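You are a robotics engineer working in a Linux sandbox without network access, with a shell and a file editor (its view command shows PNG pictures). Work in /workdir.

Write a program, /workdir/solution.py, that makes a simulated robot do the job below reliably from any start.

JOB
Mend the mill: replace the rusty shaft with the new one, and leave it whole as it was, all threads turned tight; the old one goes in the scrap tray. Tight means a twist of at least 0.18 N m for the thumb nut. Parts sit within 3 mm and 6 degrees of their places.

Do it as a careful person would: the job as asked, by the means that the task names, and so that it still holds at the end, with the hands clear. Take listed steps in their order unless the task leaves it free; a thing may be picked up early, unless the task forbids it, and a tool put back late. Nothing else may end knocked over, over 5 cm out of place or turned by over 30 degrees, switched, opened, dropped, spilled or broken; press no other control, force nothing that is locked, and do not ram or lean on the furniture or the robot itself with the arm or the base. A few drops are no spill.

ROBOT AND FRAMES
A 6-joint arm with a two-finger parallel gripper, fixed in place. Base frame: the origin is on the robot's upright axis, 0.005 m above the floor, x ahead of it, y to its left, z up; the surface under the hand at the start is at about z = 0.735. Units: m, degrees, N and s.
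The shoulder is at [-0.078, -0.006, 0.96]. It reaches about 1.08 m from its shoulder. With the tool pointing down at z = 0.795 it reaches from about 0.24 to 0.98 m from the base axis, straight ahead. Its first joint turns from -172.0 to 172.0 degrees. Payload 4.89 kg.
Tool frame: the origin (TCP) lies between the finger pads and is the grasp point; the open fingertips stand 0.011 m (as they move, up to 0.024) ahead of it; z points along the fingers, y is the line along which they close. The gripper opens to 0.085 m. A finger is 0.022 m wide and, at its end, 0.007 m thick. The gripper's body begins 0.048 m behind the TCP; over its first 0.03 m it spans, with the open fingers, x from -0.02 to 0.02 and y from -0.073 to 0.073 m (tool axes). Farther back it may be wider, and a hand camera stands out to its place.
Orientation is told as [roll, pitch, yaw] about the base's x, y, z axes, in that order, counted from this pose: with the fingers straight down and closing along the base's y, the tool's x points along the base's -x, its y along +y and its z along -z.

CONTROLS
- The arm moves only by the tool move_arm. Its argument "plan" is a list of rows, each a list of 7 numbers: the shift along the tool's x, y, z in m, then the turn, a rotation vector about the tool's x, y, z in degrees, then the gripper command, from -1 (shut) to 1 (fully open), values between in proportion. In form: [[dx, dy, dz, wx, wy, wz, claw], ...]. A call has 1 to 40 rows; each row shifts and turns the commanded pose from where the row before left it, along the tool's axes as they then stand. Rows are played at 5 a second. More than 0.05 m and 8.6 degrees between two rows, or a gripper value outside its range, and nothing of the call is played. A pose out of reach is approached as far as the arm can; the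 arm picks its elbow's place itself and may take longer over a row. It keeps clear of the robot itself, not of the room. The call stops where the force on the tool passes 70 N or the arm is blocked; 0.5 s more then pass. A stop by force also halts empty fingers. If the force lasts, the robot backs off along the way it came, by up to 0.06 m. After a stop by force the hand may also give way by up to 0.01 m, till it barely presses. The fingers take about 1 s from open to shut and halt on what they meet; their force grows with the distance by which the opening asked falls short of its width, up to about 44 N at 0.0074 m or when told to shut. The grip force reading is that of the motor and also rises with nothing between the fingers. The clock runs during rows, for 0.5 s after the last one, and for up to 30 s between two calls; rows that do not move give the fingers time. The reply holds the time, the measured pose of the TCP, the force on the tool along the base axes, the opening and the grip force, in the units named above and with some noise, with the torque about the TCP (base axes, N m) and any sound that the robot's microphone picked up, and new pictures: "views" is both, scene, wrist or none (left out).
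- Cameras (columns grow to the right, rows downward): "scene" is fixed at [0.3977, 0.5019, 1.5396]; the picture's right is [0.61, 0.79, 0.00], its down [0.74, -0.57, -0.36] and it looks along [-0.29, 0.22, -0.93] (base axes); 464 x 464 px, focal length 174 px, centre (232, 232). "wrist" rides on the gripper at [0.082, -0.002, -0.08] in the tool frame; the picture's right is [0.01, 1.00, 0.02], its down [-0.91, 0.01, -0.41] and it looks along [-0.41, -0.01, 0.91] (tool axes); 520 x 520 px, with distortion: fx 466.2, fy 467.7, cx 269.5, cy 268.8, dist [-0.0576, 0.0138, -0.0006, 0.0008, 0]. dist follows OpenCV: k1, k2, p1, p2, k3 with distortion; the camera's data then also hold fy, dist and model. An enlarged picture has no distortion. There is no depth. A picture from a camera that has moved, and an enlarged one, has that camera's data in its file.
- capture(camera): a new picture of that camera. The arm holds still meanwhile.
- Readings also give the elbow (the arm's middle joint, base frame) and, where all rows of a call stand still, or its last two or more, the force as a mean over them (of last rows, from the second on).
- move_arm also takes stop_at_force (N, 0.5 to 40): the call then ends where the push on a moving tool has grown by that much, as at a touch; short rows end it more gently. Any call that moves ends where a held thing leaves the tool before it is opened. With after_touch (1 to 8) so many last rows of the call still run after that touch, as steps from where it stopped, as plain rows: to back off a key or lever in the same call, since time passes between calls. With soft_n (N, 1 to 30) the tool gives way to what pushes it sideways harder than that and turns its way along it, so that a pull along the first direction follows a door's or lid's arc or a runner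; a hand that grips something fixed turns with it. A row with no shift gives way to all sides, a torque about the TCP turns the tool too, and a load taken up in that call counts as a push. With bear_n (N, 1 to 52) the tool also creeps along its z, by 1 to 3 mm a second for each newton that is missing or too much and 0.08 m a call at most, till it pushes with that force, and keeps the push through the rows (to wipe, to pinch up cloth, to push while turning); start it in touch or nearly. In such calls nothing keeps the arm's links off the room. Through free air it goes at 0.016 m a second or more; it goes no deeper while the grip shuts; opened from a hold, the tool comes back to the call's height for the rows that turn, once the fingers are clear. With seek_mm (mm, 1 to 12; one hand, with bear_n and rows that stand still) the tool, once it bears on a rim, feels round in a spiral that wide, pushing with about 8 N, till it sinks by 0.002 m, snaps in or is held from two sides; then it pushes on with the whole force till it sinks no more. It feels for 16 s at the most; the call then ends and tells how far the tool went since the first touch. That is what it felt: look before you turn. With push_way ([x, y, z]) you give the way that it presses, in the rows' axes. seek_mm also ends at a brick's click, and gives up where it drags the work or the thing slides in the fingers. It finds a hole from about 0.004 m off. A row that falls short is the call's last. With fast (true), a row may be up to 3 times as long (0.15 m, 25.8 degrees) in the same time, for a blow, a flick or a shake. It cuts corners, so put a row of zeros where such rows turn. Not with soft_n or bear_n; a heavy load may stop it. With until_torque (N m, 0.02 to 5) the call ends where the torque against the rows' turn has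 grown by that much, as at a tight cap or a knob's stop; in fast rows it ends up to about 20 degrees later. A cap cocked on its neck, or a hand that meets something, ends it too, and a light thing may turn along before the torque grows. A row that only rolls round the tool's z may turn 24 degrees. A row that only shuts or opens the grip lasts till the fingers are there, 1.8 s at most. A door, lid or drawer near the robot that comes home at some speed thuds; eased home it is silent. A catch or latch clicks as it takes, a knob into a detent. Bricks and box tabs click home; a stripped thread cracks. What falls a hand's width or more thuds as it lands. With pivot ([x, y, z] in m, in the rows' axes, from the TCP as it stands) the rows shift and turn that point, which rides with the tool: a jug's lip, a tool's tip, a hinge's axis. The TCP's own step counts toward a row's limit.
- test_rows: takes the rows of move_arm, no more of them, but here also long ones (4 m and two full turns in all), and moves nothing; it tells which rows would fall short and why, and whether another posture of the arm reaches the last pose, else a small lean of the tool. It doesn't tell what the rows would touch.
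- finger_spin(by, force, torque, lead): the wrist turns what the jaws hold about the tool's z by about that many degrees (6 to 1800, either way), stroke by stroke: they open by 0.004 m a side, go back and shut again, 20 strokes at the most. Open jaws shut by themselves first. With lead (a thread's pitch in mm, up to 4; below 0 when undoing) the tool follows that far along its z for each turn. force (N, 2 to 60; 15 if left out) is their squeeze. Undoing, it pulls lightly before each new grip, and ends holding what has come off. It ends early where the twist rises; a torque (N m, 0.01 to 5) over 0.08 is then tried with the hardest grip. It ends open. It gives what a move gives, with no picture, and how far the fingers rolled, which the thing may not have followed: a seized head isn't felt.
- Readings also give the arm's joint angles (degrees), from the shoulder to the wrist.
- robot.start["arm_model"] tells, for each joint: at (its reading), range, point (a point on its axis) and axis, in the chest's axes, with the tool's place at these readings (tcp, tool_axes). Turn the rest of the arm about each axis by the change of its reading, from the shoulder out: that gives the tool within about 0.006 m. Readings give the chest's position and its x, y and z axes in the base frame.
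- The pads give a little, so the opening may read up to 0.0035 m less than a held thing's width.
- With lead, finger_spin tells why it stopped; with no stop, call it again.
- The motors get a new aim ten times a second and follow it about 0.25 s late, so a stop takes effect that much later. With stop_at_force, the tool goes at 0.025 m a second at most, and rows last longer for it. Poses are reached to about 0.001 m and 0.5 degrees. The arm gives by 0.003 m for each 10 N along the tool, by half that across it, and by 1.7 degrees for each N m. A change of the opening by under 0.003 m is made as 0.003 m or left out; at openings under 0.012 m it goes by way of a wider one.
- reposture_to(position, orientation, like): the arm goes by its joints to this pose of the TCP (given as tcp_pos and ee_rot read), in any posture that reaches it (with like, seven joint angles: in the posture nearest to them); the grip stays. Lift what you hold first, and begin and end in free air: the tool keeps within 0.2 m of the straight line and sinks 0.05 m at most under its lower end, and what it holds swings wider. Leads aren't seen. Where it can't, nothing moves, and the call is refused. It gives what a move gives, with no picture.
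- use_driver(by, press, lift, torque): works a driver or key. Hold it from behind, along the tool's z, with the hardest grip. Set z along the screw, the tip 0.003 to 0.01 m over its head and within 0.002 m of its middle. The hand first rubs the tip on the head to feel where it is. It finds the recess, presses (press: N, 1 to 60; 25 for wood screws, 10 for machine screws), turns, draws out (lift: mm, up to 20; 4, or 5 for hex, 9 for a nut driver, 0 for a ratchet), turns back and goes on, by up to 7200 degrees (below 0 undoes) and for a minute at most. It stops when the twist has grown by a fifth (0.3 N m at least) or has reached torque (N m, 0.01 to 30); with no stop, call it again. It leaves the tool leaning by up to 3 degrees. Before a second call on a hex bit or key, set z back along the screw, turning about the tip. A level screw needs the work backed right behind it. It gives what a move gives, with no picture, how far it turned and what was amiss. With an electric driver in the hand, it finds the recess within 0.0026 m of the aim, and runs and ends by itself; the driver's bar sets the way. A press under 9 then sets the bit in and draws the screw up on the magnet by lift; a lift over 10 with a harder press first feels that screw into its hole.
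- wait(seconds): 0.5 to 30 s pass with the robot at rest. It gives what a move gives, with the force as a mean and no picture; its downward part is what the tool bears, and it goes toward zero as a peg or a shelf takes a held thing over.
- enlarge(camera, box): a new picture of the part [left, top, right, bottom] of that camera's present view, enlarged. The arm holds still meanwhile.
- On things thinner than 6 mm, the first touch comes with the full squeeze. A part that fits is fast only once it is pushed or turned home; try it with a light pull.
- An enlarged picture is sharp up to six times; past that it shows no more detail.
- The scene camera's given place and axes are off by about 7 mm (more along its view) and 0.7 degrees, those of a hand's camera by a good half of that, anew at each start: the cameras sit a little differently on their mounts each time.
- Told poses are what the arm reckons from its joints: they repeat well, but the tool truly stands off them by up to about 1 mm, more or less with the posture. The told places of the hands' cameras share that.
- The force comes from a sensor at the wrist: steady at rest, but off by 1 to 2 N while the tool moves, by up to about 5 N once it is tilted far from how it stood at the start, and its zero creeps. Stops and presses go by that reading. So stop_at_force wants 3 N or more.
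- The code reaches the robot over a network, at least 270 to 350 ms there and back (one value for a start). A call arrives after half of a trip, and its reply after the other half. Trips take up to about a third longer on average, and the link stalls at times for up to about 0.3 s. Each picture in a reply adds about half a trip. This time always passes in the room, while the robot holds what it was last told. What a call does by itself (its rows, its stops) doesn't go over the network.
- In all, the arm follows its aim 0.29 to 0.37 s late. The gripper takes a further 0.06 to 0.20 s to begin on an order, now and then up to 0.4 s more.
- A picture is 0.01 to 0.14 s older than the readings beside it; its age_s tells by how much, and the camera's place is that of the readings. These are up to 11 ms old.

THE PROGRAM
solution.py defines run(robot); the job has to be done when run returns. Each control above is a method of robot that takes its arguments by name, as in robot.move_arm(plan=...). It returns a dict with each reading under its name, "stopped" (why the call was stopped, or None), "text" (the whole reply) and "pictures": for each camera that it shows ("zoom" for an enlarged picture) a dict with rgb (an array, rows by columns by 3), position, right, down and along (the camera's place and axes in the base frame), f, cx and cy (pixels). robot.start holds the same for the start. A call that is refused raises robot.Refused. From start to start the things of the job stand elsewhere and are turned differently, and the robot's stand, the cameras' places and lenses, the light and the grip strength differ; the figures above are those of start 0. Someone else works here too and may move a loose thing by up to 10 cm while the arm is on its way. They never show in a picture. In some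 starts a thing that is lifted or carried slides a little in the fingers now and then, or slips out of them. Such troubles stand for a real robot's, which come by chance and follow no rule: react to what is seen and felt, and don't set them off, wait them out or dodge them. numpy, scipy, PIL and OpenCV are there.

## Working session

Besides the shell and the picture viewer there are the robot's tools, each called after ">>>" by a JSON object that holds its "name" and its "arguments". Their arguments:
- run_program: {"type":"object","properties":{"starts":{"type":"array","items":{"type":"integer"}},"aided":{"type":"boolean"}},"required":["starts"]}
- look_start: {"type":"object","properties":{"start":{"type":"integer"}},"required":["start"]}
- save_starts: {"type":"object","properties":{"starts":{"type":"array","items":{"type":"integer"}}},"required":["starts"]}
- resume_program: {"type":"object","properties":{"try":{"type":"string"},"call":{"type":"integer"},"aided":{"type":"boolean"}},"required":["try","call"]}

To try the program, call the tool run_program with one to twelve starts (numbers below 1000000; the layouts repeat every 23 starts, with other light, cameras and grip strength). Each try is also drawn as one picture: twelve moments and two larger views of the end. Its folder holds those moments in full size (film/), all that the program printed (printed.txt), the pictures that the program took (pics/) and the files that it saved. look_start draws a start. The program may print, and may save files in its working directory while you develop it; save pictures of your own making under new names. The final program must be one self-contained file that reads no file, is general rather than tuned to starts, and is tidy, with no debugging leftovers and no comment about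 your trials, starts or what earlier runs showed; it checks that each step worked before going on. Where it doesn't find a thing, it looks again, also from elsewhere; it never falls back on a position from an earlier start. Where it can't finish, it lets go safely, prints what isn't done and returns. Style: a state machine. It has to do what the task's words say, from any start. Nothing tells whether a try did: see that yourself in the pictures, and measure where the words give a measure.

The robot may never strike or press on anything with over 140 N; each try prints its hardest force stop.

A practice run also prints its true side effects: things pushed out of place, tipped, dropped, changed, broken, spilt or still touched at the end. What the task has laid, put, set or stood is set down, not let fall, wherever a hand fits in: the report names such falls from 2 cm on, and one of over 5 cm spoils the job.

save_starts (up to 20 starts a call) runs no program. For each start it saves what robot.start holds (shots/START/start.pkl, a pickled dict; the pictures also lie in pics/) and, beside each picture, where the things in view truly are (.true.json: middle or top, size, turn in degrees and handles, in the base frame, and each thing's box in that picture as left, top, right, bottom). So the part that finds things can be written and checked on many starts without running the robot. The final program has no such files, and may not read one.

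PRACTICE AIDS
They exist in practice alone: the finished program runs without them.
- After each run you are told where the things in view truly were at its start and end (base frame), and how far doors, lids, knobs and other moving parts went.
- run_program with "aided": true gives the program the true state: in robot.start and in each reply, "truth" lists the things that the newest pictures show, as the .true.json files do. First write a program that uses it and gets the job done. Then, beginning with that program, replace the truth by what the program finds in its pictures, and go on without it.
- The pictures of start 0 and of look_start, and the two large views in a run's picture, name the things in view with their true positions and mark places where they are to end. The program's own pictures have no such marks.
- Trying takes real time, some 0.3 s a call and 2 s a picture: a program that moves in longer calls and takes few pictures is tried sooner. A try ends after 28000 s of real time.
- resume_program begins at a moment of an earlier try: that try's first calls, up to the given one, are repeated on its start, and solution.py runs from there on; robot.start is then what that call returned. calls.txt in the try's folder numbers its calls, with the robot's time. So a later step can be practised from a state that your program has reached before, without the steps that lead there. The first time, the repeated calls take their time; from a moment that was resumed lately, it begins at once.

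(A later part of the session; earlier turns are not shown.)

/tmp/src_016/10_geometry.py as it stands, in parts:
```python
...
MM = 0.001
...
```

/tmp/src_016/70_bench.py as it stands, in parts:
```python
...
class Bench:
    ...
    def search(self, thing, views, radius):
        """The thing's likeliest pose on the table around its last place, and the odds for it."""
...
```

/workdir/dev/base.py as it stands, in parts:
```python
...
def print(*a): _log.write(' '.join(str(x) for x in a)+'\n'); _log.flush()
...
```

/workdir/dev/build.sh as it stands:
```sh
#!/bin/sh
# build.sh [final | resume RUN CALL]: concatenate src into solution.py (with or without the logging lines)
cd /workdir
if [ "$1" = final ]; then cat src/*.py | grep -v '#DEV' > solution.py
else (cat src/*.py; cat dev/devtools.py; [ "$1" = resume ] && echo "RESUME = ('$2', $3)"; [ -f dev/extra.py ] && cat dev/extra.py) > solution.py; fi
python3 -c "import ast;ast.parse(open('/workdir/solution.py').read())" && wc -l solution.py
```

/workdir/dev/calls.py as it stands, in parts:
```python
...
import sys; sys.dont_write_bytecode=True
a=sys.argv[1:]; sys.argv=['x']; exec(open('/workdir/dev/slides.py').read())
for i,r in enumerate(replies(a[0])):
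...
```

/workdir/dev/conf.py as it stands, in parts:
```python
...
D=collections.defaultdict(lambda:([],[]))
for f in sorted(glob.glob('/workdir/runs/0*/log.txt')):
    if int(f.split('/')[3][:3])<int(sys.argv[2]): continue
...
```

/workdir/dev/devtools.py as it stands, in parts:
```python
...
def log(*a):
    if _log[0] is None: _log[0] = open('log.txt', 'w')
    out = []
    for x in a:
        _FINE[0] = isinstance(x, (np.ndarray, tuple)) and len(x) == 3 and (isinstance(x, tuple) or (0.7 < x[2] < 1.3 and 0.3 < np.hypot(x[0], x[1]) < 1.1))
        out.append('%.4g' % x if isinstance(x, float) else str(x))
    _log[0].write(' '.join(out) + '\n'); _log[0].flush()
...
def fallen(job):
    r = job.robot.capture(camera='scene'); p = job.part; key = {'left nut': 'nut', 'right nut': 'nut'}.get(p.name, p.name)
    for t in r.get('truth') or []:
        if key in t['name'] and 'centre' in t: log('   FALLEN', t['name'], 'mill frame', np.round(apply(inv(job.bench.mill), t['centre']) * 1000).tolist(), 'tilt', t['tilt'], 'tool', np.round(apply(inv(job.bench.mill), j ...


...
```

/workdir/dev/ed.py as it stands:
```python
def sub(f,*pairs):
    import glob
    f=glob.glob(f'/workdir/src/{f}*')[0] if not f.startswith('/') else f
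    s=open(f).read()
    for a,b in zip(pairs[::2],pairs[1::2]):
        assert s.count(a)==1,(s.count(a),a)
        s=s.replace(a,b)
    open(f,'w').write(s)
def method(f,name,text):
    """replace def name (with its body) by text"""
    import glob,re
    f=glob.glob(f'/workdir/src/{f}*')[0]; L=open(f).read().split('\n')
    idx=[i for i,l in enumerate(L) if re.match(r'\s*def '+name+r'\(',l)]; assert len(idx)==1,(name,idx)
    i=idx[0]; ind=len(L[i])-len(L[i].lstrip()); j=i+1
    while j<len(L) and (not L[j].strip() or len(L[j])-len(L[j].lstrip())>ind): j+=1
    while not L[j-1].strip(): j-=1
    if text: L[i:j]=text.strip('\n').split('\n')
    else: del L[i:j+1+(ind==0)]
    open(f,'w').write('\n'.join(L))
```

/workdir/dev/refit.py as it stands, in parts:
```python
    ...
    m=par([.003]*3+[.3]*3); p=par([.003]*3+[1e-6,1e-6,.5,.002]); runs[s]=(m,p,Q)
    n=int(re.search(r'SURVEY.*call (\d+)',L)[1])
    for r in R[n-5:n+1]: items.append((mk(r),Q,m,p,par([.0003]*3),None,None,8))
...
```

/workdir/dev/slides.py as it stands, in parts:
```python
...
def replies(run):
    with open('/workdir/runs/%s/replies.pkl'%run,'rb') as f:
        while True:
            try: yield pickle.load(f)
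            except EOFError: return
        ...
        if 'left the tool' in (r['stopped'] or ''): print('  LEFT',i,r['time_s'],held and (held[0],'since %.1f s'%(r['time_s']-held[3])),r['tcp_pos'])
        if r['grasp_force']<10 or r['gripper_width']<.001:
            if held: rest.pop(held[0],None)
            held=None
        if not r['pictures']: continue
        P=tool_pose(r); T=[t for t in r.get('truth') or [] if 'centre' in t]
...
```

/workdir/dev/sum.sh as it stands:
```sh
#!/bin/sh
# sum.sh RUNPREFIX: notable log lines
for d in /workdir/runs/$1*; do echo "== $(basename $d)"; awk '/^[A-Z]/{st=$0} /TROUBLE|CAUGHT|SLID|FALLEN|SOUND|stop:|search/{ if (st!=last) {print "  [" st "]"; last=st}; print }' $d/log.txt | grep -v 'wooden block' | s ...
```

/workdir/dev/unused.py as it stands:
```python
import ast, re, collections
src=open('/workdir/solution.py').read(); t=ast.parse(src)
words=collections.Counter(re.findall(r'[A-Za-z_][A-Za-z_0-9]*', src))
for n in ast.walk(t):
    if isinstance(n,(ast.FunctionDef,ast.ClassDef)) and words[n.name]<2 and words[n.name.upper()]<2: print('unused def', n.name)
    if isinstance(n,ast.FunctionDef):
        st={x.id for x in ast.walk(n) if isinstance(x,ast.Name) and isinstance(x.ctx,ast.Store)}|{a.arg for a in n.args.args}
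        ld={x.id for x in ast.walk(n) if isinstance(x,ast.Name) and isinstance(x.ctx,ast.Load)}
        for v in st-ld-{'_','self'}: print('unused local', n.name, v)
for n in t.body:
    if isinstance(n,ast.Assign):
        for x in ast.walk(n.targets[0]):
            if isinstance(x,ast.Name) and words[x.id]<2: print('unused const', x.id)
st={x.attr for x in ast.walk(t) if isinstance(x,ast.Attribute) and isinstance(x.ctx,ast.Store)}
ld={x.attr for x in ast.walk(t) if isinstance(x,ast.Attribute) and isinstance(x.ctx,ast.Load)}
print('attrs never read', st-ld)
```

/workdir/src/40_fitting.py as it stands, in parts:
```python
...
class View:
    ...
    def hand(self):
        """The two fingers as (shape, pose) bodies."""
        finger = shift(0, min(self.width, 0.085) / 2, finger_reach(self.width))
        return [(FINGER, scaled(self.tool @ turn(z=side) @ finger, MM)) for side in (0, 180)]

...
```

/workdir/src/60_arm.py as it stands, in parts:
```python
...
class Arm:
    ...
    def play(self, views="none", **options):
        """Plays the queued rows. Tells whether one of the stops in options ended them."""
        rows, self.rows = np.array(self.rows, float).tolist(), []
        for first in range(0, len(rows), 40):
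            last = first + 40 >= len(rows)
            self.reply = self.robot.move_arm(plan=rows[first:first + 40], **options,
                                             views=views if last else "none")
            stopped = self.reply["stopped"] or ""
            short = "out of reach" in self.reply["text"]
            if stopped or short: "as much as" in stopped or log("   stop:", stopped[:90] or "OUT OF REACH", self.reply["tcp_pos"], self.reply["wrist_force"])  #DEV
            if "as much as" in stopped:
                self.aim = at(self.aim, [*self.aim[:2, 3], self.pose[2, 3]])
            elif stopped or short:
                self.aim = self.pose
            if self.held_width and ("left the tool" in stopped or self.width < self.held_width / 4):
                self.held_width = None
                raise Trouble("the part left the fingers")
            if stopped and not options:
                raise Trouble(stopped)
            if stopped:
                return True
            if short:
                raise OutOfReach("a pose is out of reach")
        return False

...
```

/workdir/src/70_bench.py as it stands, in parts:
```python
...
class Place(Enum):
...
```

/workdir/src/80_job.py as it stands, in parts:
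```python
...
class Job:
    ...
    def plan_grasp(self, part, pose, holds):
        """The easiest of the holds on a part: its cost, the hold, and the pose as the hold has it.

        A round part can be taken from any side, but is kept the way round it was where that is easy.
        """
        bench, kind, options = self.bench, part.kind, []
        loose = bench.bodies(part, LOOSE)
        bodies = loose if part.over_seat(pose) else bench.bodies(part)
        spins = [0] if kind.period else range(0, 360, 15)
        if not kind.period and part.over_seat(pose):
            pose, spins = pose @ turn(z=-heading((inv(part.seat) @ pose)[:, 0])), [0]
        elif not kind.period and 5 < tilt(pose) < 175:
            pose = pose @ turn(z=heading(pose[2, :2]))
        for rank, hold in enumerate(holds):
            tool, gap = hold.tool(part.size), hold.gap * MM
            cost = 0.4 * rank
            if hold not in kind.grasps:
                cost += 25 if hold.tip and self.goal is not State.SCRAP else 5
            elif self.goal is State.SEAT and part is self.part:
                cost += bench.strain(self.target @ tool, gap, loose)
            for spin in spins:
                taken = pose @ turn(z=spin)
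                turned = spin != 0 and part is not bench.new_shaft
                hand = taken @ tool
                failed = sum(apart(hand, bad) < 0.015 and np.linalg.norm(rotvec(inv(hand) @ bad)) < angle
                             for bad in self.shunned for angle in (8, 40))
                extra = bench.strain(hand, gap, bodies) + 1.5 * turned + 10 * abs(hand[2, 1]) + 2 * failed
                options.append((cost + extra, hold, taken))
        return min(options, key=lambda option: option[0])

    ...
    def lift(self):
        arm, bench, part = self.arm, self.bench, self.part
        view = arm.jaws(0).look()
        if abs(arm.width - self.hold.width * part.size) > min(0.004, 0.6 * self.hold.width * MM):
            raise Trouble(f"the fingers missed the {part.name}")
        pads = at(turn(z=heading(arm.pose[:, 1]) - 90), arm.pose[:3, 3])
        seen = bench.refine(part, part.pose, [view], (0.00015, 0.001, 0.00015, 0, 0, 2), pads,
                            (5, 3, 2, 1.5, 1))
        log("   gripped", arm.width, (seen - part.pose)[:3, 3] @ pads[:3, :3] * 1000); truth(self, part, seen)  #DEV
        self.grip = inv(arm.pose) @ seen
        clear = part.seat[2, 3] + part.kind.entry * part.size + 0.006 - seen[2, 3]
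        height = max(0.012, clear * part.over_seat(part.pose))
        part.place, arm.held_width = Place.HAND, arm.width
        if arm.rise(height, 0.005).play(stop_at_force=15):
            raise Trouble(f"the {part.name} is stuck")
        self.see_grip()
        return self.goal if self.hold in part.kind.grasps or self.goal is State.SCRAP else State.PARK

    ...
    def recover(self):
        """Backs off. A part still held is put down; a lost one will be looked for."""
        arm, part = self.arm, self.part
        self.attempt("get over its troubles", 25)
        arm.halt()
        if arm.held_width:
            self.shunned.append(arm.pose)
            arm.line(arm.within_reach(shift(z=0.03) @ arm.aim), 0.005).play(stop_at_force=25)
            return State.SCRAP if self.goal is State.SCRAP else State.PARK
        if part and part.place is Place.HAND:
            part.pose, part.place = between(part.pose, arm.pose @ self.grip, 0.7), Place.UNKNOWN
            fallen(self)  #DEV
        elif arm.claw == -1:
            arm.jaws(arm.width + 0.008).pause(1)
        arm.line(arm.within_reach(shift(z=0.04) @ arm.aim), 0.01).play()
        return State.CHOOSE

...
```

```bash
cd /workdir && cat > /tmp/g3.py <<'E'
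import sys; sys.dont_write_bytecode=True
sys.argv=['x']; exec(open('/workdir/dev/slides.py').read())
import glob,os,re
for d in sorted(glob.glob('/workdir/runs/0*_*')):
    if not os.path.exists(d+'/log.txt') or not os.path.exists(d+'/replies.pkl'): continue
    L=open(d+'/log.txt').read().split('\n'); ev=[]; st=''
    for i,l in enumerate(L):
        if re.match('[A-Z]',l): 
            if l.startswith('RECOVER') and 'left the fingers' in L[i-1]:
                m=re.search(r'call (\d+)',l)
                if m: ev.append((int(m.group(1)),st))
            st=l
    if not ev: continue
    rs=[{k:v for k,v in r.items() if k!='pictures'} for r in replies(os.path.basename(d))]
    for c,st in ev:
        try:
            nx=[r for r in rs[c+1:c+3] if 'tcp_pos' in r][0]; pv=[r for r in rs[c-3:c] if 'tcp_pos' in r][-1]
            print(os.path.basename(d),st.split(' t ')[0],'| w',pv['gripper_width'],rs[c]['gripper_width'],nx['gripper_width'],'z',rs[c]['tcp_pos'][2],(rs[c]['stopped'] or 'NO STOP')[:40], 'prev', (pv['stopped'] or '')[:30])
        except Exception as e: print(d,c,e)
E
python3 /tmp/g3.py
```

```text
016_start1 SEAT right nut | w 0.0243 0.0 0.0 z 0.9629 stopped in row 12: the held thing left t prev 
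016_start17 SEAT collar | w 0.0196 0.0 0.0 z 0.9683 stopped in row 12: the held thing left t prev 
016_start4 LIFT hopper | w 0.0035 0.0 0.0 z 0.9127 stopped in row 4: the held thing left th prev 
017_start17 PARK crank | w 0.0204 0.0 0.0 z 0.9665 stopped in row 8: the held thing left th prev 
019_start1 SEAT new shaft | w 0.0117 0.0 0.0 z 0.9687 stopped in row 5: the held thing left th prev 
019_start1 PARK new shaft | w 0.0117 0.0 0.0 z 0.9399 stopped in row 6: the held thing left th prev 
019_start10 SEAT left nut | w 0.0237 0.0 0.0 z 0.8811 stopped in row 5: the held thing left th prev 
019_start17 SEAT bridge bar | w 0.0226 0.0 0.0 z 0.9619 stopped in row 6: the held thing left th prev 
019_start7 PARK right nut | w 0.0252 0.0 0.0 z 0.9764 stopped in row 9: the held thing left th prev 
019_start7 SEAT new shaft | w 0.0116 0.0 0.0 z 0.9694 stopped in row 4: the held thing left th prev 
019_start9 SEAT left nut | w 0.0257 0.0 0.0 z 0.9711 stopped in row 8: the held thing left th prev 
023_start41 PARK left nut | w 0.024 0.0 0.0 z 0.9648 stopped in row 8: the held thing left th prev 
023_start41 SEAT bridge bar | w 0.0229 0.0 0.0 z 0.9632 stopped in row 9: the held thing left th prev 
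023_start7 SEAT bridge bar | w 0.0236 0.0 0.0 z 0.8832 stopped in row 4: the held thing left th prev 
024_start46 SEAT left nut | w 0.0241 0.0 0.0 z 0.8845 stopped in row 5: the held thing left th prev 
024_start46 PARK hopper | w 0.0037 0.0 0.0 z 0.9951 stopped in row 18: the held thing left t prev 
025_start46 LIFT crank | w 0.0211 0.0 0.0 z 0.9477 stopped in row 5: the held thing left th prev 
025_start47 PARK left nut | w 0.0253 0.0 0.0 z 0.8952 stopped in row 9: the held thing left th prev 
025_start49 PARK collar | w 0.0195 0.0 0.0 z 0.7801 stopped in row 9: the force on the tool  prev 
025_start65 LIFT crank | w 0.0204 0.0 0.0 z 0.9486 stopped in row 5: the held thing left th prev 
025_start65 PARK right nut | w 0.0224 0.0 0.0 z 0.9536 stopped in row 4: the held thing left th prev 
026_start49 PARK hopper | w 0.0056 0.0 0.0 z 1.0009 stopped in row 6: the held thing left th prev 
026_start49 LIFT ring burr | w 0.0545 0.0185 0.0 z 0.8407 stopped in row 3: the held thing left th prev 
026_start56 PARK crank | w 0.0209 0.0 0.0 z 0.955 stopped in row 5: the held thing left th prev 
026_start56 SEAT right nut | w 0.0235 0.0 0.0 z 0.8261 stopped in row 5: the held thing left th prev 
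026_start56 PARK right nut | w 0.0241 0.0 0.0 z 0.8245 stopped in row 5: the held thing left th prev 
026_start63 PARK crank | w 0.0223 0.0 0.0 z 0.8535 stopped in row 21: the held thing left t prev 
026_start63 PARK crank | w 0.0204 0.0 0.0 z 0.8248 stopped in row 5: the held thing left th prev 
026_start72 PARK left nut | w 0.0232 0.0 0.0 z 0.9286 stopped in row 11: the held thing left t prev 
026_start72 SEAT right nut | w 0.0244 0.0 0.0 z 0.8554 stopped in row 10: the held thing left t prev 
026_start83 PARK crank | w 0.0221 0.0 0.0 z 0.8839 stopped in row 22: the held thing left t prev 
027_start72 SEAT ring burr | w 0.0524 0.0216 0.0 z 0.8484 stopped in row 9: the held thing left th prev 
030_start104 SEAT right nut | w 0.0248 0.0 0.0 z 0.8266 stopped in row 4: the held thing left th prev 
030_start123 SEAT bridge bar | w 0.0236 0.0 0.0 z 0.8656 stopped in row 8: the held thing left th prev 
031_start16106 SEAT left nut | w 0.0239 0.0 0.0 z 0.8885 stopped in row 8: the held thing left th prev 
031_start18407 PARK left nut | w 0.0244 0.0 0.0 z 0.9325 stopped in row 8: the held thing left th prev 
031_start18407 SEAT crank | w 0.0216 0.0 0.0 z 0.9755 stopped in row 11: the held thing left t prev 
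031_start18407 SEAT crank | w 0.0216 0.0 0.0 z 0.8647 stopped in row 8: the held thing left th prev 
031_start20708 SEAT crank | w 0.022 0.0 0.0 z 0.9222 stopped in row 7: the held thing left th prev 
031_start25310 SEAT hopper | w 0.0035 0.0 0.0 z 0.8707 stopped in row 6: the held thing left th prev 
031_start6902 SEAT bridge bar | w 0.0229 0.0 0.0 z 0.9086 stopped in row 10: the held thing left t prev 
038_start123 LIFT right nut | w 0.024 0.0 0.0 z 0.7728 stopped in row 3: the held thing left th prev 
038_start20708 PARK bridge bar | w 0.0236 0.0 0.0 z 0.8202 stopped in row 18: the held thing left t prev 
038_start20708 PARK hopper | w 0.0036 0.0 0.0 z 0.8209 stopped in row 6: the held thing left th prev 
038_start7 LIFT ring burr | w 0.0532 0.0328 0.0116 z 0.8752 stopped in row 5: the held thing left th prev 
```

```bash
cd /workdir && python3 - <<'E'
import sys; sys.path.insert(0,'/workdir/dev'); sys.dont_write_bytecode=True
from ed import *
sub('80','''            fallen(self)  #DEV
        elif arm.claw == -1:
''','''            fallen(self)  #DEV
        if arm.claw == -1:
''','''        """Backs off. A part still held is put down; a lost one will be looked for."""''',
'''        """Backs off. A part still held is put down; a lost one will be looked for.

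        Fingers that don't hold the part open first, as they may have shut on something else.
        """''',
'''0.6 * self.hold.width * MM):
''','''0.6 * self.hold.width * MM):
            part.place = Place.ASTRAY
''')
E
ls runs/038_start7/ck | tr '\n' ' '; dev/build.sh resume 038_start7 120
```

```text
000.pkl 008.pkl 011.pkl 014.pkl 020.pkl 023.pkl 026.pkl 032.pkl 035.pkl 052.pkl 055.pkl 061.pkl 064.pkl 081.pkl 084.pkl 090.pkl 093.pkl 096.pkl 102.pkl 105.pkl 108.pkl 114.pkl 118.pkl 120.pkl 122.pkl 126.pkl 129.pkl 132.pkl 138.pkl 140.pkl 143.pkl 144.pkl 145.pkl 147.pkl 150.pkl 151.pkl 152.pkl 154.pkl 157.pkl 158.pkl 159.pkl 161.pkl 164.pkl 165.pkl 166.pkl 168.pkl 171.pkl 172.pkl 173.pkl 175.pkl 179.pkl 180.pkl 181.pkl 183.pkl 186.pkl 187.pkl 188.pkl 190.pkl 193.pkl 194.pkl 195.pkl 197.pkl 200.pkl 201.pkl 202.pkl 204.pkl 207.pkl 208.pkl 209.pkl 211.pkl 214.pkl 215.pkl 216.pkl 218.pkl 221.pkl 222.pkl 223.pkl 225.pkl 228.pkl 229.pkl 230.pkl 232.pkl 235.pkl 236.pkl 237.pkl 2120 solution.py
```

>>> {"name": "resume_program", "arguments": {"try": "038_start7", "call": 120, "aided": true}}

```text
start 7: the program ran to its end; ended at 1442 s after 464 calls; force stops 0; side effects: none; picture: runs/039_start7/film.png
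truly, at the start (base frame, m): new shaft middle [0.556, 0.577, 0.808], turned -158.0 degrees; ring burr middle [0.481, 0.671, 0.835], turned -48.0 degrees; brass hopper middle [0.481, 0.671, 0.863], turned -48.0 degrees; bridge bar middle [0.481, 0.671, 0.891], turned -48.0 degrees; mill crank middle [0.507, 0.642, 0.936], turned -48.0 degrees; thumb nut middle [0.443, 0.713, 0.904], turned -77.0 degrees; rusty shaft middle [0.481, 0.671, 0.871], turned -48.0 degrees; scrap tray top [0.676, 0.387, 0.752], turned -51.0 degrees; scrap tray middle [0.676, 0.387, 0.765], turned -51.0 degrees
truly, at the end (base frame, m): new shaft middle [0.481, 0.671, 0.871], turned -138.0 degrees; ring burr middle [0.481, 0.671, 0.835], turned -48.0 degrees; brass hopper middle [0.481, 0.671, 0.863], turned -49.0 degrees; bridge bar middle [0.481, 0.672, 0.891], turned -48.0 degrees; spacer collar middle [0.481, 0.671, 0.905], turned -48.0 degrees; mill crank middle [0.507, 0.642, 0.936], turned -48.0 degrees; thumb nut middle [0.443, 0.713, 0.902], turned 34.0 degrees; thumb nut middle [0.519, 0.63, 0.902], turned -45.0 degrees; rusty shaft middle [0.675, 0.385, 0.764], turned -141.0 degrees; scrap tray top [0.676, 0.387, 0.752], turned -51.0 degrees; scrap tray middle [0.676, 0.387, 0.765], turned -51.0 degrees; wooden block middle [0.723, 0.541, 0.763], turned -23.0 degrees
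seat: the part left the fingers
The mill is mended and the rusty shaft lies in the scrap tray.
```

```bash
cd /workdir && head -40 runs/039_start7/log.txt | cut -c1-170; dev/sum.sh 039; dev/build.sh resume 038_start7 138
```

```text
RECOVER ring burr t 393.9 call 120
   FALLEN ring burr mill frame [-0.0, 1.0, 88.0] tilt 0 tool [0.0, -6.0, 128.0]
CHOOSE ring burr t 399.2 call 122
LOCATE ring burr t 399.2 call 122
   search ring burr (0, 0, 0) 4 [0.5519 0.6947 0.7474]
   search ring burr (0, 90, 0) 23 [0.3362 0.5240 0.7741]
   confirm ring burr 156 [0.4804 0.6718 0.8230] 1 dark True
      T ring burr true-est(mill axes) [0.3, 0.6, 0.2] yaw -48 -47.9 tilt 0 0.5 [0.823, 0.847]
GRASP ring burr t 430.3 call 129
   plan 0.26 ((0, 0, 21), 51.8, 66, 90, 35, 8, 0.0, 0.0, 0.0) rel yaw -16
   seen 77 72 [0.1 -0.2 0.1] [0.0 0.0 0.6]
      T ring burr true-est(mill axes) [0.2, 0.6, 0.1] yaw -48 -47.3 tilt 0 0.5 [0.823, 0.847]
LIFT ring burr t 440.6 call 132
   gripped 0.0532 [0.0 -0.3 0.5]
      T ring burr true-est(mill axes) [-0.0, 0.5, -0.3] yaw -48 -48.1 tilt 0 0.5 [0.823, 0.847]
   grip 104 gain 7 px 0.8 [0.0 0.1 -0.4] [-0.3 -0.3 0.2] w 0.0532 
      T ring burr true-est(mill axes) [-0.0, 0.4, 0.4] yaw -48 -48.1 tilt 0 0.5 [0.843, 0.866]
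PARK ring burr t 445.7 call 135
   spot [0.2559 0.6112 0.7474]
   grip 88 gain 6 px 1.6 [-0.2 0.3 -0.5] [-0.3 -0.3 0.2] w 0.0532 
      T ring burr true-est(mill axes) [-0.7, 0.6, -0.4] yaw -48 -48.1 tilt 1 0.2 [0.813, 0.838]
   spot [0.2559 0.6112 0.7474]
   grip 96 gain 8 px 1.1 [-0.3 0.1 -0.2] [-0.3 -0.3 0.2] w 0.0532 
      T ring burr true-est(mill axes) [0.2, 0.8, -0.3] yaw -48 -48.1 tilt 1 0.2 [0.797, 0.821]
   set down at 1.5 True
CHOOSE ring burr t 464.4 call 141
LOCATE rusty shaft t 464.4 call 141
   tray 144 (array([0.6744, 0.3857, 0.7474]), 129.34556608051582, array([1.0307, 1.0189, 1.0004]))
GRASP rusty shaft t 474.4 call 143
   plan 0.18 ((0, 0, 60), 11.5, 28, 90, 60, 5, 97.5, 0.0, 0.0) rel yaw -16
   seen 61 58 [0.5 0.0 -0.0] [0.0 0.0 0.0]
      T rusty shaft true-est(mill axes) [-0.1, -0.5, 0.3] yaw -48 -47.8 tilt 0 0 [0.811, 0.931]
LIFT rusty shaft t 487.9 call 146
   gripped 0.0116 [0.0 -0.1 0.2]
      T rusty shaft true-est(mill axes) [0.2, -0.1, 0.1] yaw -48 -47.9 tilt 0 0 [0.811, 0.931]
   grip 60 gain 0 px 2.2 [-0.1 -0.6 0.5] [0.2 -2.2 -0.3] w 0.0116 
      T rusty shaft true-est(mill axes) [0.5, -0.6, 0.1] yaw -48 -47.9 tilt 0 0 [0.829, 0.949]
SCRAP rusty shaft t 493.3 call 149
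   grip 65 gain 0 px 1.3 [0.9 -0.1 -1.1] [-0.0 0.6 0.0] w 0.0116 
      T rusty shaft true-est(mill axes) [0.7, -0.0, 0.0] yaw -141 -140.7 tilt 98 97.6 [0.792, 0.845]
== 039_start7
  [LOCATE ring burr t 399.2 call 122]
   search ring burr (0, 0, 0) 4 [0.5519 0.6947 0.7474]
   search ring burr (0, 90, 0) 23 [0.3362 0.5240 0.7741]
  [SEAT crank t 1328 call 551]
   stop: stopped in row 4: the held thing left the tool; the commanded pose is now the measured one [0.3802, 0.5644, 0.8801] [-0.3, 0.4, -0.5]
!! TROUBLE Trouble('the part left the fingers')
  [RECOVER crank t 1330 call 552]
   FALLEN mill crank mill frame [24.0, -143.0, 24.0] tilt 0 tool [12.0, -146.0, 133.0]
  [LOCATE crank t 1333 call 554]
   search crank (0, 0, 0) 273 [0.3628 0.5834 0.7472]
2120 solution.py
```

>>> {"name": "resume_program", "arguments": {"try": "038_start7", "call": 138, "aided": true}}

```text
start 7: the program ran to its end; ended at 1712 s after 497 calls; force stops 1, the hardest at 70 N; side effects: none; picture: runs/040_start7/film.png
truly, at the start (base frame, m): new shaft middle [0.556, 0.577, 0.808], turned -158.0 degrees; ring burr middle [0.481, 0.671, 0.835], turned -48.0 degrees; brass hopper middle [0.481, 0.671, 0.863], turned -48.0 degrees; bridge bar middle [0.481, 0.671, 0.891], turned -48.0 degrees; mill crank middle [0.507, 0.642, 0.936], turned -48.0 degrees; thumb nut middle [0.443, 0.713, 0.904], turned -77.0 degrees; rusty shaft middle [0.481, 0.671, 0.871], turned -48.0 degrees; scrap tray top [0.676, 0.387, 0.752], turned -51.0 degrees; scrap tray middle [0.676, 0.387, 0.765], turned -51.0 degrees
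truly, at the end (base frame, m): new shaft middle [0.481, 0.671, 0.871], turned -138.0 degrees; ring burr middle [0.481, 0.671, 0.835], turned 88.0 degrees; brass hopper middle [0.481, 0.671, 0.863], turned -49.0 degrees; bridge bar middle [0.482, 0.671, 0.891], turned -48.0 degrees; spacer collar middle [0.481, 0.67, 0.905], turned -63.0 degrees; mill crank middle [0.507, 0.641, 0.936], turned -48.0 degrees; thumb nut middle [0.443, 0.713, 0.902], turned 29.0 degrees; thumb nut middle [0.519, 0.63, 0.902], turned -40.0 degrees; rusty shaft middle [0.675, 0.385, 0.764], turned 73.0 degrees; scrap tray top [0.676, 0.387, 0.752], turned -51.0 degrees; scrap tray middle [0.676, 0.387, 0.765], turned -51.0 degrees; wooden block middle [0.723, 0.541, 0.763], turned -23.0 degrees
lift: the fingers missed the rusty shaft
lift: stopped in row 3: the force on the tool passed its limit at 70 N (the readings are from after the stop); the commanded pose is now the measured one
The mill is mended and the rusty shaft lies in the scrap tray.
```

```bash
cd /workdir; head -90 runs/040_start7/log.txt | cut -c1-200
```

```text
LOCATE rusty shaft t 451.7 call 138
   tray 142 (array([0.6745, 0.3857, 0.7474]), 129.3388695691549, array([1.0299, 1.0204, 1.0037]))
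GRASP rusty shaft t 466.6 call 140
   plan 0.18 ((0, 0, 60), 11.5, 28, 90, 60, 5, 97.5, 0.0, 0.0) rel yaw -16
   seen -49 -72 [-3.1 2.8 0.0] [0.0 0.0 -0.0]
      T none
LIFT rusty shaft t 480.2 call 143
!! TROUBLE Trouble('the fingers missed the rusty shaft')
RECOVER rusty shaft t 482.3 call 144
CHOOSE rusty shaft t 484.8 call 145
LOCATE rusty shaft t 484.8 call 145
   tray 144 (array([0.6746, 0.3856, 0.7474]), 129.23157824429606, array([1.0314, 1.0209, 0.9975]))
   confirm rusty shaft -41 [0.4335 0.7230 0.8310] 98 dark True
      T rusty shaft true-est(mill axes) [33.6, -130.0, -56.2] yaw -130 129.8 tilt 90 97.5 [0.743, 0.791]
   search rusty shaft (0, 0, 0) 11 [0.2544 0.8854 0.7474]
   search rusty shaft (0, 97.5, 0) 91 [0.3492 0.6029 0.7680]
   confirm rusty shaft 108 [0.3508 0.6030 0.7667] 90 dark False
      T rusty shaft true-est(mill axes) [0.3, 0.4, 0.4] yaw -130 -147.5 tilt 90 90.1 [0.743, 0.791]
GRASP rusty shaft t 527.4 call 153
   plan inf ((0, 0, 60), 11.5, 28, 90, 60, 5, 97.5, 0.0, 0.0) rel yaw -7
MAKE_ROOM rusty shaft t 527.4 call 153
   confirm crank 218 [0.3815 0.5673 0.7473] 0 dark False
      T mill crank true-est(mill axes) [0.3, 0.6, 2.1] yaw -49 -48.9 tilt 0 0.1 [0.748, 0.793]
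GRASP crank t 537.9 call 155
   plan 4.52 ((0, 0, 2.8), 21.6, 36, 180, 0, 0.0, -0.0, 0.0, 0.0) rel yaw 71
   seen 69 72 [-0.2 -0.3 -0.0] [0.0 -0.0 0.2]
      T mill crank true-est(mill axes) [0.2, 0.8, 2.1] yaw -49 -48.7 tilt 0 0.1 [0.748, 0.793]
   trim [-0.1 0.7 1.5] [0.0 -0.0 0.0]
LIFT crank t 553 call 159
   gripped 0.0216 [-0.2 0.3 0.1]
      T mill crank true-est(mill axes) [0.2, -0.3, 2.0] yaw -49 -49.4 tilt 0 0.1 [0.748, 0.793]
   grip 30 gain -1 px 2.8 [0.4 -0.2 -0.8] [0.4 -0.1 -0.2] w 0.0216 
      T mill crank true-est(mill axes) [0.6, -0.2, 2.2] yaw -49 -49.4 tilt 0 0.1 [0.76, 0.805]
PARK crank t 558.1 call 162
   spot [0.2311 0.6546 0.7472]
   grip 16 gain 1 px 3.5 [0.4 -0.0 -0.6] [0.7 -0.1 -0.4] w 0.0216 
      T mill crank true-est(mill axes) [0.6, -0.3, 1.7] yaw -49 -48.9 tilt 0 0.1 [0.814, 0.858]
   spot [0.2308 0.5194 0.7472]
   grip 18 gain -2 px 3.7 [0.9 -0.2 -1.1] [0.5 1.9 -0.4] w 0.0216 
      T mill crank true-est(mill axes) [0.6, -0.2, 1.6] yaw -48 -48.4 tilt 0 0.3 [0.804, 0.848]
   spot [0.1856 0.7892 0.7472]
   grip 14 gain 1 px 4 [0.5 -0.1 -0.6] [0.7 -0.1 -0.4] w 0.0216 
      T mill crank true-est(mill axes) [1.1, -0.2, 1.6] yaw -48 -47.9 tilt 0 0.2 [0.814, 0.858]
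   spot [0.4853 0.5190 0.7472]
   grip 15 gain 11 px 5.5 [2.1 0.4 -1.3] [-0.4 2.5 -0.0] w 0.0216 
      T mill crank true-est(mill axes) [0.9, -0.6, 1.3] yaw -47 -47.4 tilt 0 0.2 [0.886, 0.931]
   grip 14 gain 0 px 2 [0.4 0.3 0.4] [-1.4 1.4 0.2] w 0.0216 
      T mill crank true-est(mill axes) [0.8, -0.2, 1.3] yaw -47 -47.4 tilt 0 0.2 [0.797, 0.842]
   set down at 0.3 True
CHOOSE crank t 593.7 call 171
LOCATE rusty shaft t 593.7 call 171
   tray 143 (array([0.6747, 0.3857, 0.7474]), 129.32141920523713, array([1.0318, 1.0194, 0.9997]))
   confirm rusty shaft -175 [0.4034 0.5470 0.7475] 5 dark False
      T rusty shaft true-est(mill axes) [90.8, 42.5, -40.6] yaw -128 -0.1 tilt 90 4.9 [0.744, 0.79]
   search rusty shaft (0, 0, 0) -3 [0.2155 0.3372 0.7474]
   search rusty shaft (0, 97.5, 0) 11 [0.5477 0.5552 0.7680]
   on rusty shaft [(-138, [-80.0, -14.0, 74.0], 1), (-127, [-63.0, 27.0, 92.0], 97)]
   on rusty shaft [(-7, [-55.0, 4.0, 11.0], 2), (22, [32.0, 42.0, 33.0], 100)]
   confirm rusty shaft 11 [0.5315 0.6676 0.7808] 100 dark True
      T rusty shaft true-est(mill axes) [150.3, -140.9, -3.8] yaw -128 -53.4 tilt 90 99.6 [0.744, 0.79]
   search rusty shaft (0, 0, 0) 8 [0.1650 0.7710 0.7474]
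   search rusty shaft (0, 97.5, 0) 25 [0.5402 0.5597 0.7680]
   confirm rusty shaft -22 [0.5781 0.6753 0.7680] 98 dark True
      T rusty shaft true-est(mill axes) [30.7, -120.5, 6.9] yaw -128 79 tilt 90 97.5 [0.744, 0.79]
   search rusty shaft (0, 0, 0) 0 [0.5 1.0 0.7]
   search rusty shaft (0, 97.5, 0) 61 [0.4510 0.5499 0.7681]
   confirm rusty shaft 102 [0.4498 0.5499 0.7664] 91 dark False
      T rusty shaft true-est(mill axes) [0.4, 0.0, 1.2] yaw -128 141.4 tilt 90 90.6 [0.744, 0.79]
GRASP rusty shaft t 728.3 call 189
   plan 8.04 ((0, 0, 60), 11.5, 28, 70, 52, 5, 97.5, 0.0, 0.0) rel yaw -86
   seen 78 76 [-0.3 -0.2 0.0] [0.0 0.0 0.0]
      T rusty shaft true-est(mill axes) [0.5, 0.3, 1.1] yaw -128 -127.5 tilt 90 90.6 [0.744, 0.79]
LIFT rusty shaft t 742.6 call 192
   stop: stopped in row 3: the force on the tool passed its limit at 70 N (the readings are from af [0.5084, 0.5063, 0.7826] [1.8, 0.6, -0.3]
!! TROUBLE Trouble('stopped in row 3: the force on the tool passed its limit at 70 N (the readings are from after the stop); the commanded pose is now the measured one')
RECOVER rusty shaft t 744.7 call 193
CHOOSE rusty shaft t 747.4 call 194
LOCATE rusty shaft t 747.4 call 194
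   tray 145 (array([0.6749, 0.3861, 0.7474]), 129.3695708445034, array([1.0346, 1.0178, 0.9651]))
   confirm rusty shaft 105 [0.4455 0.5459 0.7666] 90 dark False
      T rusty shaft true-est(mill axes) [0.3, -0.3, 0.9] yaw -123 177.4 tilt 90 90.4 [0.744, 0.79]
GRASP rusty shaft t 767.6 call 198
   plan 8.87 ((0, 0, 60), 11.5, 28, 90, 52, 5, 97.5, 0.0, 0.0) rel yaw -80
   seen 66 68 [0.0 0.1 0.0] [-0.1 0.5 0.0]
      T rusty shaft true-est(mill axes) [0.2, 0.1, 0.9] yaw -123 -121.8 tilt 90 90.4 [0.744, 0.79]
   trim [-0.2 -1.0 -0.5] [-0.5 -0.1 0.1]
LIFT rusty shaft t 784.8 call 202
   gripped 0.0116 [-0.4 0.3 0.1]
      T rusty shaft true-est(mill axes) [0.6, 0.2, 0.8] yaw -120 -122 tilt 90 90.4 [0.746, 0.788]
   grip 71 gain 3 px 1.9 [-0.2 -0.1 0.8] [0.1 -2.1 -0.1] w 0.0116 
```

```bash
cd /workdir && cat src/30_models.py
```

```text
# ------------------------------------------------------------------------------------ models
# Each part has its origin on its axis at its foot. The frame has its origin on the table, its x
# along the bridge bar and its y towards the back.

POST_X = 55.45
POST = [(0, 73.5), (4.3, 73.5), (4.3, 132.6), (2.65, 133.6), (2.65, 160.6), (2, 161.4), (0, 161.4)]
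FOOT = Box(83, 69, 0, 11, outline=False)
PLATE = Box(69.9, 56.3, 60.8, 73.6)

FRAME = Shape(
    FOOT, Box(62, 52, 10, 60.8, outline=False), Box(6, 10, 28, 40, y=-62, outline=False), PLATE,
    Lathe([(32.2, 73.5), (32.2, 79.6), (28, 79.6), (26.8, 78.4), (26.8, 73.5)], [1, 2, 3]),
    Lathe(POST, [5], -POST_X), Lathe(POST, [5], POST_X), marks=[circle_samples(4.2, 73.6)])
SQUARE_END = Shape(Box(4.14, 4.14, 102, 116.8), marks=[rectangle_samples(3.0, 3.0, 118.4)])
SHAFT = Shape(
    Lathe([(0, 0), (2.7, 0), (2.7, 12.5), (0, 12.5)], [1]),
    Lathe([(0, 12.5), (18.3, 12.5), (18.3, 15), (7.7, 35.6), (0, 35.6)], [1, 3]),
    Lathe([(0, 35.6), (5.76, 35.6), (5.76, 101.8), (0, 101.8)], [2]),
    Lathe([(0, 101.6), (5.0, 101.6), (5.0, 116.6), (3.6, 118.2), (0, 118.2)], [3]))
RING = Shape(Lathe([(20, 0), (26.15, 0), (26.15, 22.2), (20.25, 23.15), (16.5, 9.5)], range(5)))
HOPPER = Shape(Lathe(
    [(27.3, 0), (29.7, 0), (29.7, 11.7), (44.65, 35.2), (44.65, 46.8), (42.35, 46.7), (42.5, 35.5),
     (27, 11.7), (20.2, 8.5), (27.3, 8)], range(1, 9)))
BAR = Shape(Box(67.85, 11.6, 0.2, 8.5), marks=[
    circle_samples(r, z, x) for r, x in ((6.4, 0), (3.55, -POST_X), (3.55, POST_X)) for z in (0.2, 8.5)])
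NUT = Shape(Lathe([(3, 0), (5.5, 0), (5.5, 4.9), (12.2, 4.9), (12.2, 13.7), (3.15, 13.8)], [1, 3, 4, 5]))
COLLAR = Shape(Lathe([(6.45, 0.7), (10.5, 0.3), (10.5, 19), (6.45, 18.6)], range(4)))
CRANK = Shape(
    Box(10.55, 10.55, 0.2, 12.4), Box(35.3, 6.3, 5.8, 11.6, x=45.3),
    Lathe([(0, 11.6), (7, 11.6), (11.3, 21.8), (11.3, 31.8), (8.8, 42.2), (0, 42.2)], [4], 73.2),
    marks=[rectangle_samples(4.3, 4.3, 12.5)])
TRAY = Shape(
    Box(80, 54, 0, 3, outline=False),
    *[Box(1.5, 54, 0, 34, x=x, outline=False) for x in (-78.5, 78.5)],
    *[Box(80, 1.5, 0, 34, y=y, outline=False) for y in (-52.5, 52.5)],
    marks=[rectangle_samples(80, 54, 0), rectangle_samples(83, 57, 35)])
BLOCK = Shape(Box(34, 34, 0, 29.5))
FINGER = Shape(
    Box(11, 3.3, -38, 0, y=3.7, outline=False), Box(10, 5, -38, -6, y=11, outline=False),
    Box(15, 16, -58, -30, y=20, outline=False), Box(20, 25, -90, -50, y=15, outline=False),
    marks=[line_samples((-11, 0.4, -8), (-11, 0.4, -30)), line_samples((7, 0.15, 0), (-7, 0.15, 0)),
           line_samples((11, 1.5, 0), (11, 6, 0)), line_samples((11, 7, -2), (11, 7, -26))])


class Grasp(NamedTuple):
    """A hold on a part, in the part's frame (mm and degrees)."""
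    point: tuple        # what lies between the pads
    width: float
    gap: float          # the opening on the way there
    yaw: float = 0.0
    lean: float = 0.0
    depth: float = 0.0  # how far the point lies behind the fingertips
    tip: float = 0.0    # how far the part is tipped when it is put down from this hold
    slide: float = 0.0  # how much of the way there runs along the fingers, not straight down
    roll: float = 0.0   # 90 for a hold by the top and bottom faces

    def tool(self, size):
        """The tool's pose in the part's frame."""
        back = finger_reach(self.width * size) - self.depth * MM
        fingers = down(self.yaw, self.lean) @ turn(z=self.roll) @ shift(z=-back)
        return shift(*np.multiply(self.point, size)) @ fingers


class Kind(NamedTuple):
    """What is known about a sort of thing."""
    shape: Shape
    grasps: tuple = ()    # holds that suit the mill, the best first
    righting: tuple = ()  # holds for turning it back when it has fallen over
    rests: tuple = ()     # rotation vectors of the ways it may lie, other than upright
    period: int = 0       # the least turn about its axis that leaves it the same; 0 if it is round
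    entry: float = 0.0    # how far over its seat it first meets another part (mm)
    catch: float = 0.0    # and where it last can catch on one
    sure: float = 50.0    # the odds from two near views that leave no doubt of it
    dark: bool = None     # whether it is dark, where its outline alone could be another part's

    @property
    def holds(self):
        return [*self.grasps, *self.righting]


def grasps(point, width, gap, yaws=(0,), leans=(0,), depth=0.0, tip=0.0, **more):
    return [Grasp(point, width, gap, yaw, lean, depth, tip if lean > 0 else -tip, **more)
            for yaw in yaws for lean in leans]


FRONT = (90, 70, 110)
ASLANT, ACROSS = (40, -50, 45, -45), (90, -90)
UPRIGHT, ON_SIDE, UPSIDE_DOWN = (0, 0, 0), (0, 90, 0), (0, 180, 0)

RUSTY_SHAFT_KIND = Kind(
    SHAFT, grasps((0, 0, 60), 11.5, 28, FRONT, (60, 52), 5, tip=97.5),
    [hold for z, gap in ((55, 28), (72, 21), (92, 21)) for hold in
     grasps((0, 0, z), 11.5, gap, leans=(97, -97, 75, -75, 120, -120), depth=5, tip=97.5)],
    [(0, 97.5, 0)], entry=12, catch=12)
NEW_SHAFT_KIND = RUSTY_SHAFT_KIND._replace(
    grasps=grasps((0, 0, 94), 11.5, 28, (90,), (25, 12, 0, 38), 12)
    + grasps((0, 0, 94), 11.5, 28, (90,), (55,), 12, tip=97.5) + RUSTY_SHAFT_KIND.grasps)
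RING_KIND = Kind(
    RING, grasps((0, 0, 21), 51.8, 66, (90,), (35, 41), 8),
    grasps((0, 0, 15), 51.8, 66, leans=(0, *ASLANT), depth=6)
    + grasps((0, 0, 11), 51.8, 66, leans=ACROSS, depth=8, tip=90),
    [ON_SIDE], entry=14, catch=4.5, sure=115)
HOPPER_KIND = Kind(
    HOPPER, grasps((0, -42.4, 38.2), 4.3, 11.5, (0, 180)),
    grasps((0, -43, 40), 4.3, 16, leans=(20, -20), slide=25)
    + grasps((0, -43, 41.5), 4.3, 16, leans=(33, -33), slide=25)
    + grasps((0, 0, 4), 59.4, 72, leans=(67, -67), depth=6, tip=66.7)
    + grasps((0, 0, 1), 59.4, 72, leans=(128, -138), depth=3, tip=85),
    [(0, 66.7, 0), UPSIDE_DOWN, (0, 30, 0)], entry=10, catch=7.5, sure=200)
BAR_KIND = Kind(
    BAR, grasps((0, 0, 1.8), 23.2, 38, (0, 180)),
    [hold for x in (-28, 28, -45, 45, -60, 60) for hold in grasps((x, 0, 1.8), 23.2, 32, (0, 180))]
    + grasps((0, 0, 4.3), 8.3, 17, ACROSS, ACROSS, -2, tip=48, roll=90),
    [(90, 0, 0)], period=180, entry=44, catch=25, sure=130)
NUT_KIND = Kind(
    NUT, grasps((0, 0, 3.8), 24.4, 35, FRONT),
    grasps((0, 0, 10.5), 24.4, 35, leans=(20, -20, *ASLANT), depth=2.5)
    + grasps((0, 0, 9), 24.4, 35, leans=ACROSS, depth=6, tip=90)
    + grasps((0, 0, 0.5), 24.4, 35, leans=(130,), depth=6.2, tip=90)
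    + grasps((0, 0, 1.7), 24.4, 35, leans=(-140,), depth=5.4, tip=90),
    [ON_SIDE, UPSIDE_DOWN, (0, 36, 0)], entry=17, catch=16, sure=110, dark=False)
COLLAR_KIND = Kind(
    COLLAR, grasps((0, 0, 5), 20.9, 34, FRONT),
    grasps((0, 0, 11.5), 20.9, 32, leans=(20, -20, *ASLANT), depth=1.5)
    + grasps((0, 0, 9.5), 20.9, 32, leans=ACROSS, depth=7, tip=90)
    + [hold for y in (0, 7, -7) for hold in grasps((0, y, 9.5), 18.7, 29, (0,), ACROSS, 5, 90, roll=90)],
    [ON_SIDE], entry=35, catch=18, sure=95, dark=True)
CRANK_KIND = Kind(
    CRANK, grasps((0, 0, 2.8), 21.6, 36, (0, 180)),
    grasps((73.2, 0, 28), 22.6, 34, (90, -90), (0, *ASLANT), 2)
    + grasps((73.2, 0, 27), 22.6, 34, (90, -90), ACROSS, 6, tip=90),
    [(90, 0, 0), (-90, 0, 0), (0, -158.5, 0)], period=360, entry=15.5, catch=15, sure=110)
HUB_PRESSES = grasps((0, 0, 12.4), 12.5, 12.5, (0, 180))
ON_SHAFT = (BAR_KIND, COLLAR_KIND, CRANK_KIND)

# The parts from the bottom up, with their seats in the frame. The crank sags on the shaft.
STACK = (
    ("rusty shaft", RUSTY_SHAFT_KIND, shift(z=61.8)),
    ("ring burr", RING_KIND, shift(z=74.1)),
    ("hopper", HOPPER_KIND, shift(z=89.55)),
    ("bridge bar", BAR_KIND, shift(z=136.2)),
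    ("left nut", NUT_KIND, shift(-POST_X, z=145.1)),
    ("right nut", NUT_KIND, shift(POST_X, z=145.1)),
    ("collar", COLLAR_KIND, shift(z=145.1)),
    ("crank", CRANK_KIND, shift(z=164.7) @ turn(y=2.8)),
)


def whole_mill(pose):
    """The bodies of the assembled mill."""
    return [(FRAME, pose)] + [(kind.shape, pose @ seat) for _, kind, seat in STACK]


def hand_points(width):
    """Points all over the hand, its camera and the wrist, in the tool frame."""
    def block(xs, ys, zs):
        return np.array(list(itertools.product(xs, ys, zs)))

    tip, inner = finger_reach(width), width / 2
    finger = np.vstack([block((-half, 0, half), (inner, inner + thick), [tip - back])
                        for back, half, thick in ((0, 0.011, 0.007), (0.012, 0.011, 0.013),
                                                  (0.028, 0.011, 0.018), (0.046, 0.014, 0.031))]
                       + [block(np.linspace(-0.019, 0.019, 5), (0.02, 0.04, 0.058 + inner / 3),
                                (-0.05, -0.06, -0.07))])
    ring = np.radians(np.arange(0, 360, 30))
    body = [np.c_[r * np.cos(ring), r * np.sin(ring), np.full(12, z)]
            for r, z in ((0.04, -0.08), (0.04, -0.11), (0.045, -0.15), (0.06, -0.2), (0.08, -0.25))]
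    camera = block((-0.072, -0.055, 0.05, 0.066, 0.098), (-0.016, 0, 0.016), (-0.07, -0.11))
    return np.vstack([finger, finger * [1, -1, 1], *body, camera])
```

```bash
cd /workdir && python3 - <<'E'
import sys; sys.path.insert(0,'/workdir/dev'); sys.dont_write_bytecode=True
from ed import *
sub('80','''1.5 * turned + 10 * abs(hand[2, 1]) + 2 * failed''','''1.5 * turned + 60 * hand[2, 1] ** 2 + 2 * failed''')
E
grep -n "60 \* hand" src/80_job.py; python3 dev/unused.py; dev/build.sh; cp -r src dev/versions/src041
```

```text
287:                extra = bench.strain(hand, gap, bodies) + 1.5 * turned + 60 * hand[2, 1] ** 2 + 2 * failed
unused local truth sk
unused local show n
unused local edges eye
unused local keep i
unused def __getattr__
unused def persistent_id
unused local persistent_id s
unused def reducer_override
unused local reducer_override s
unused def persistent_load
unused local persistent_load s
attrs never read set()
2119 solution.py
```

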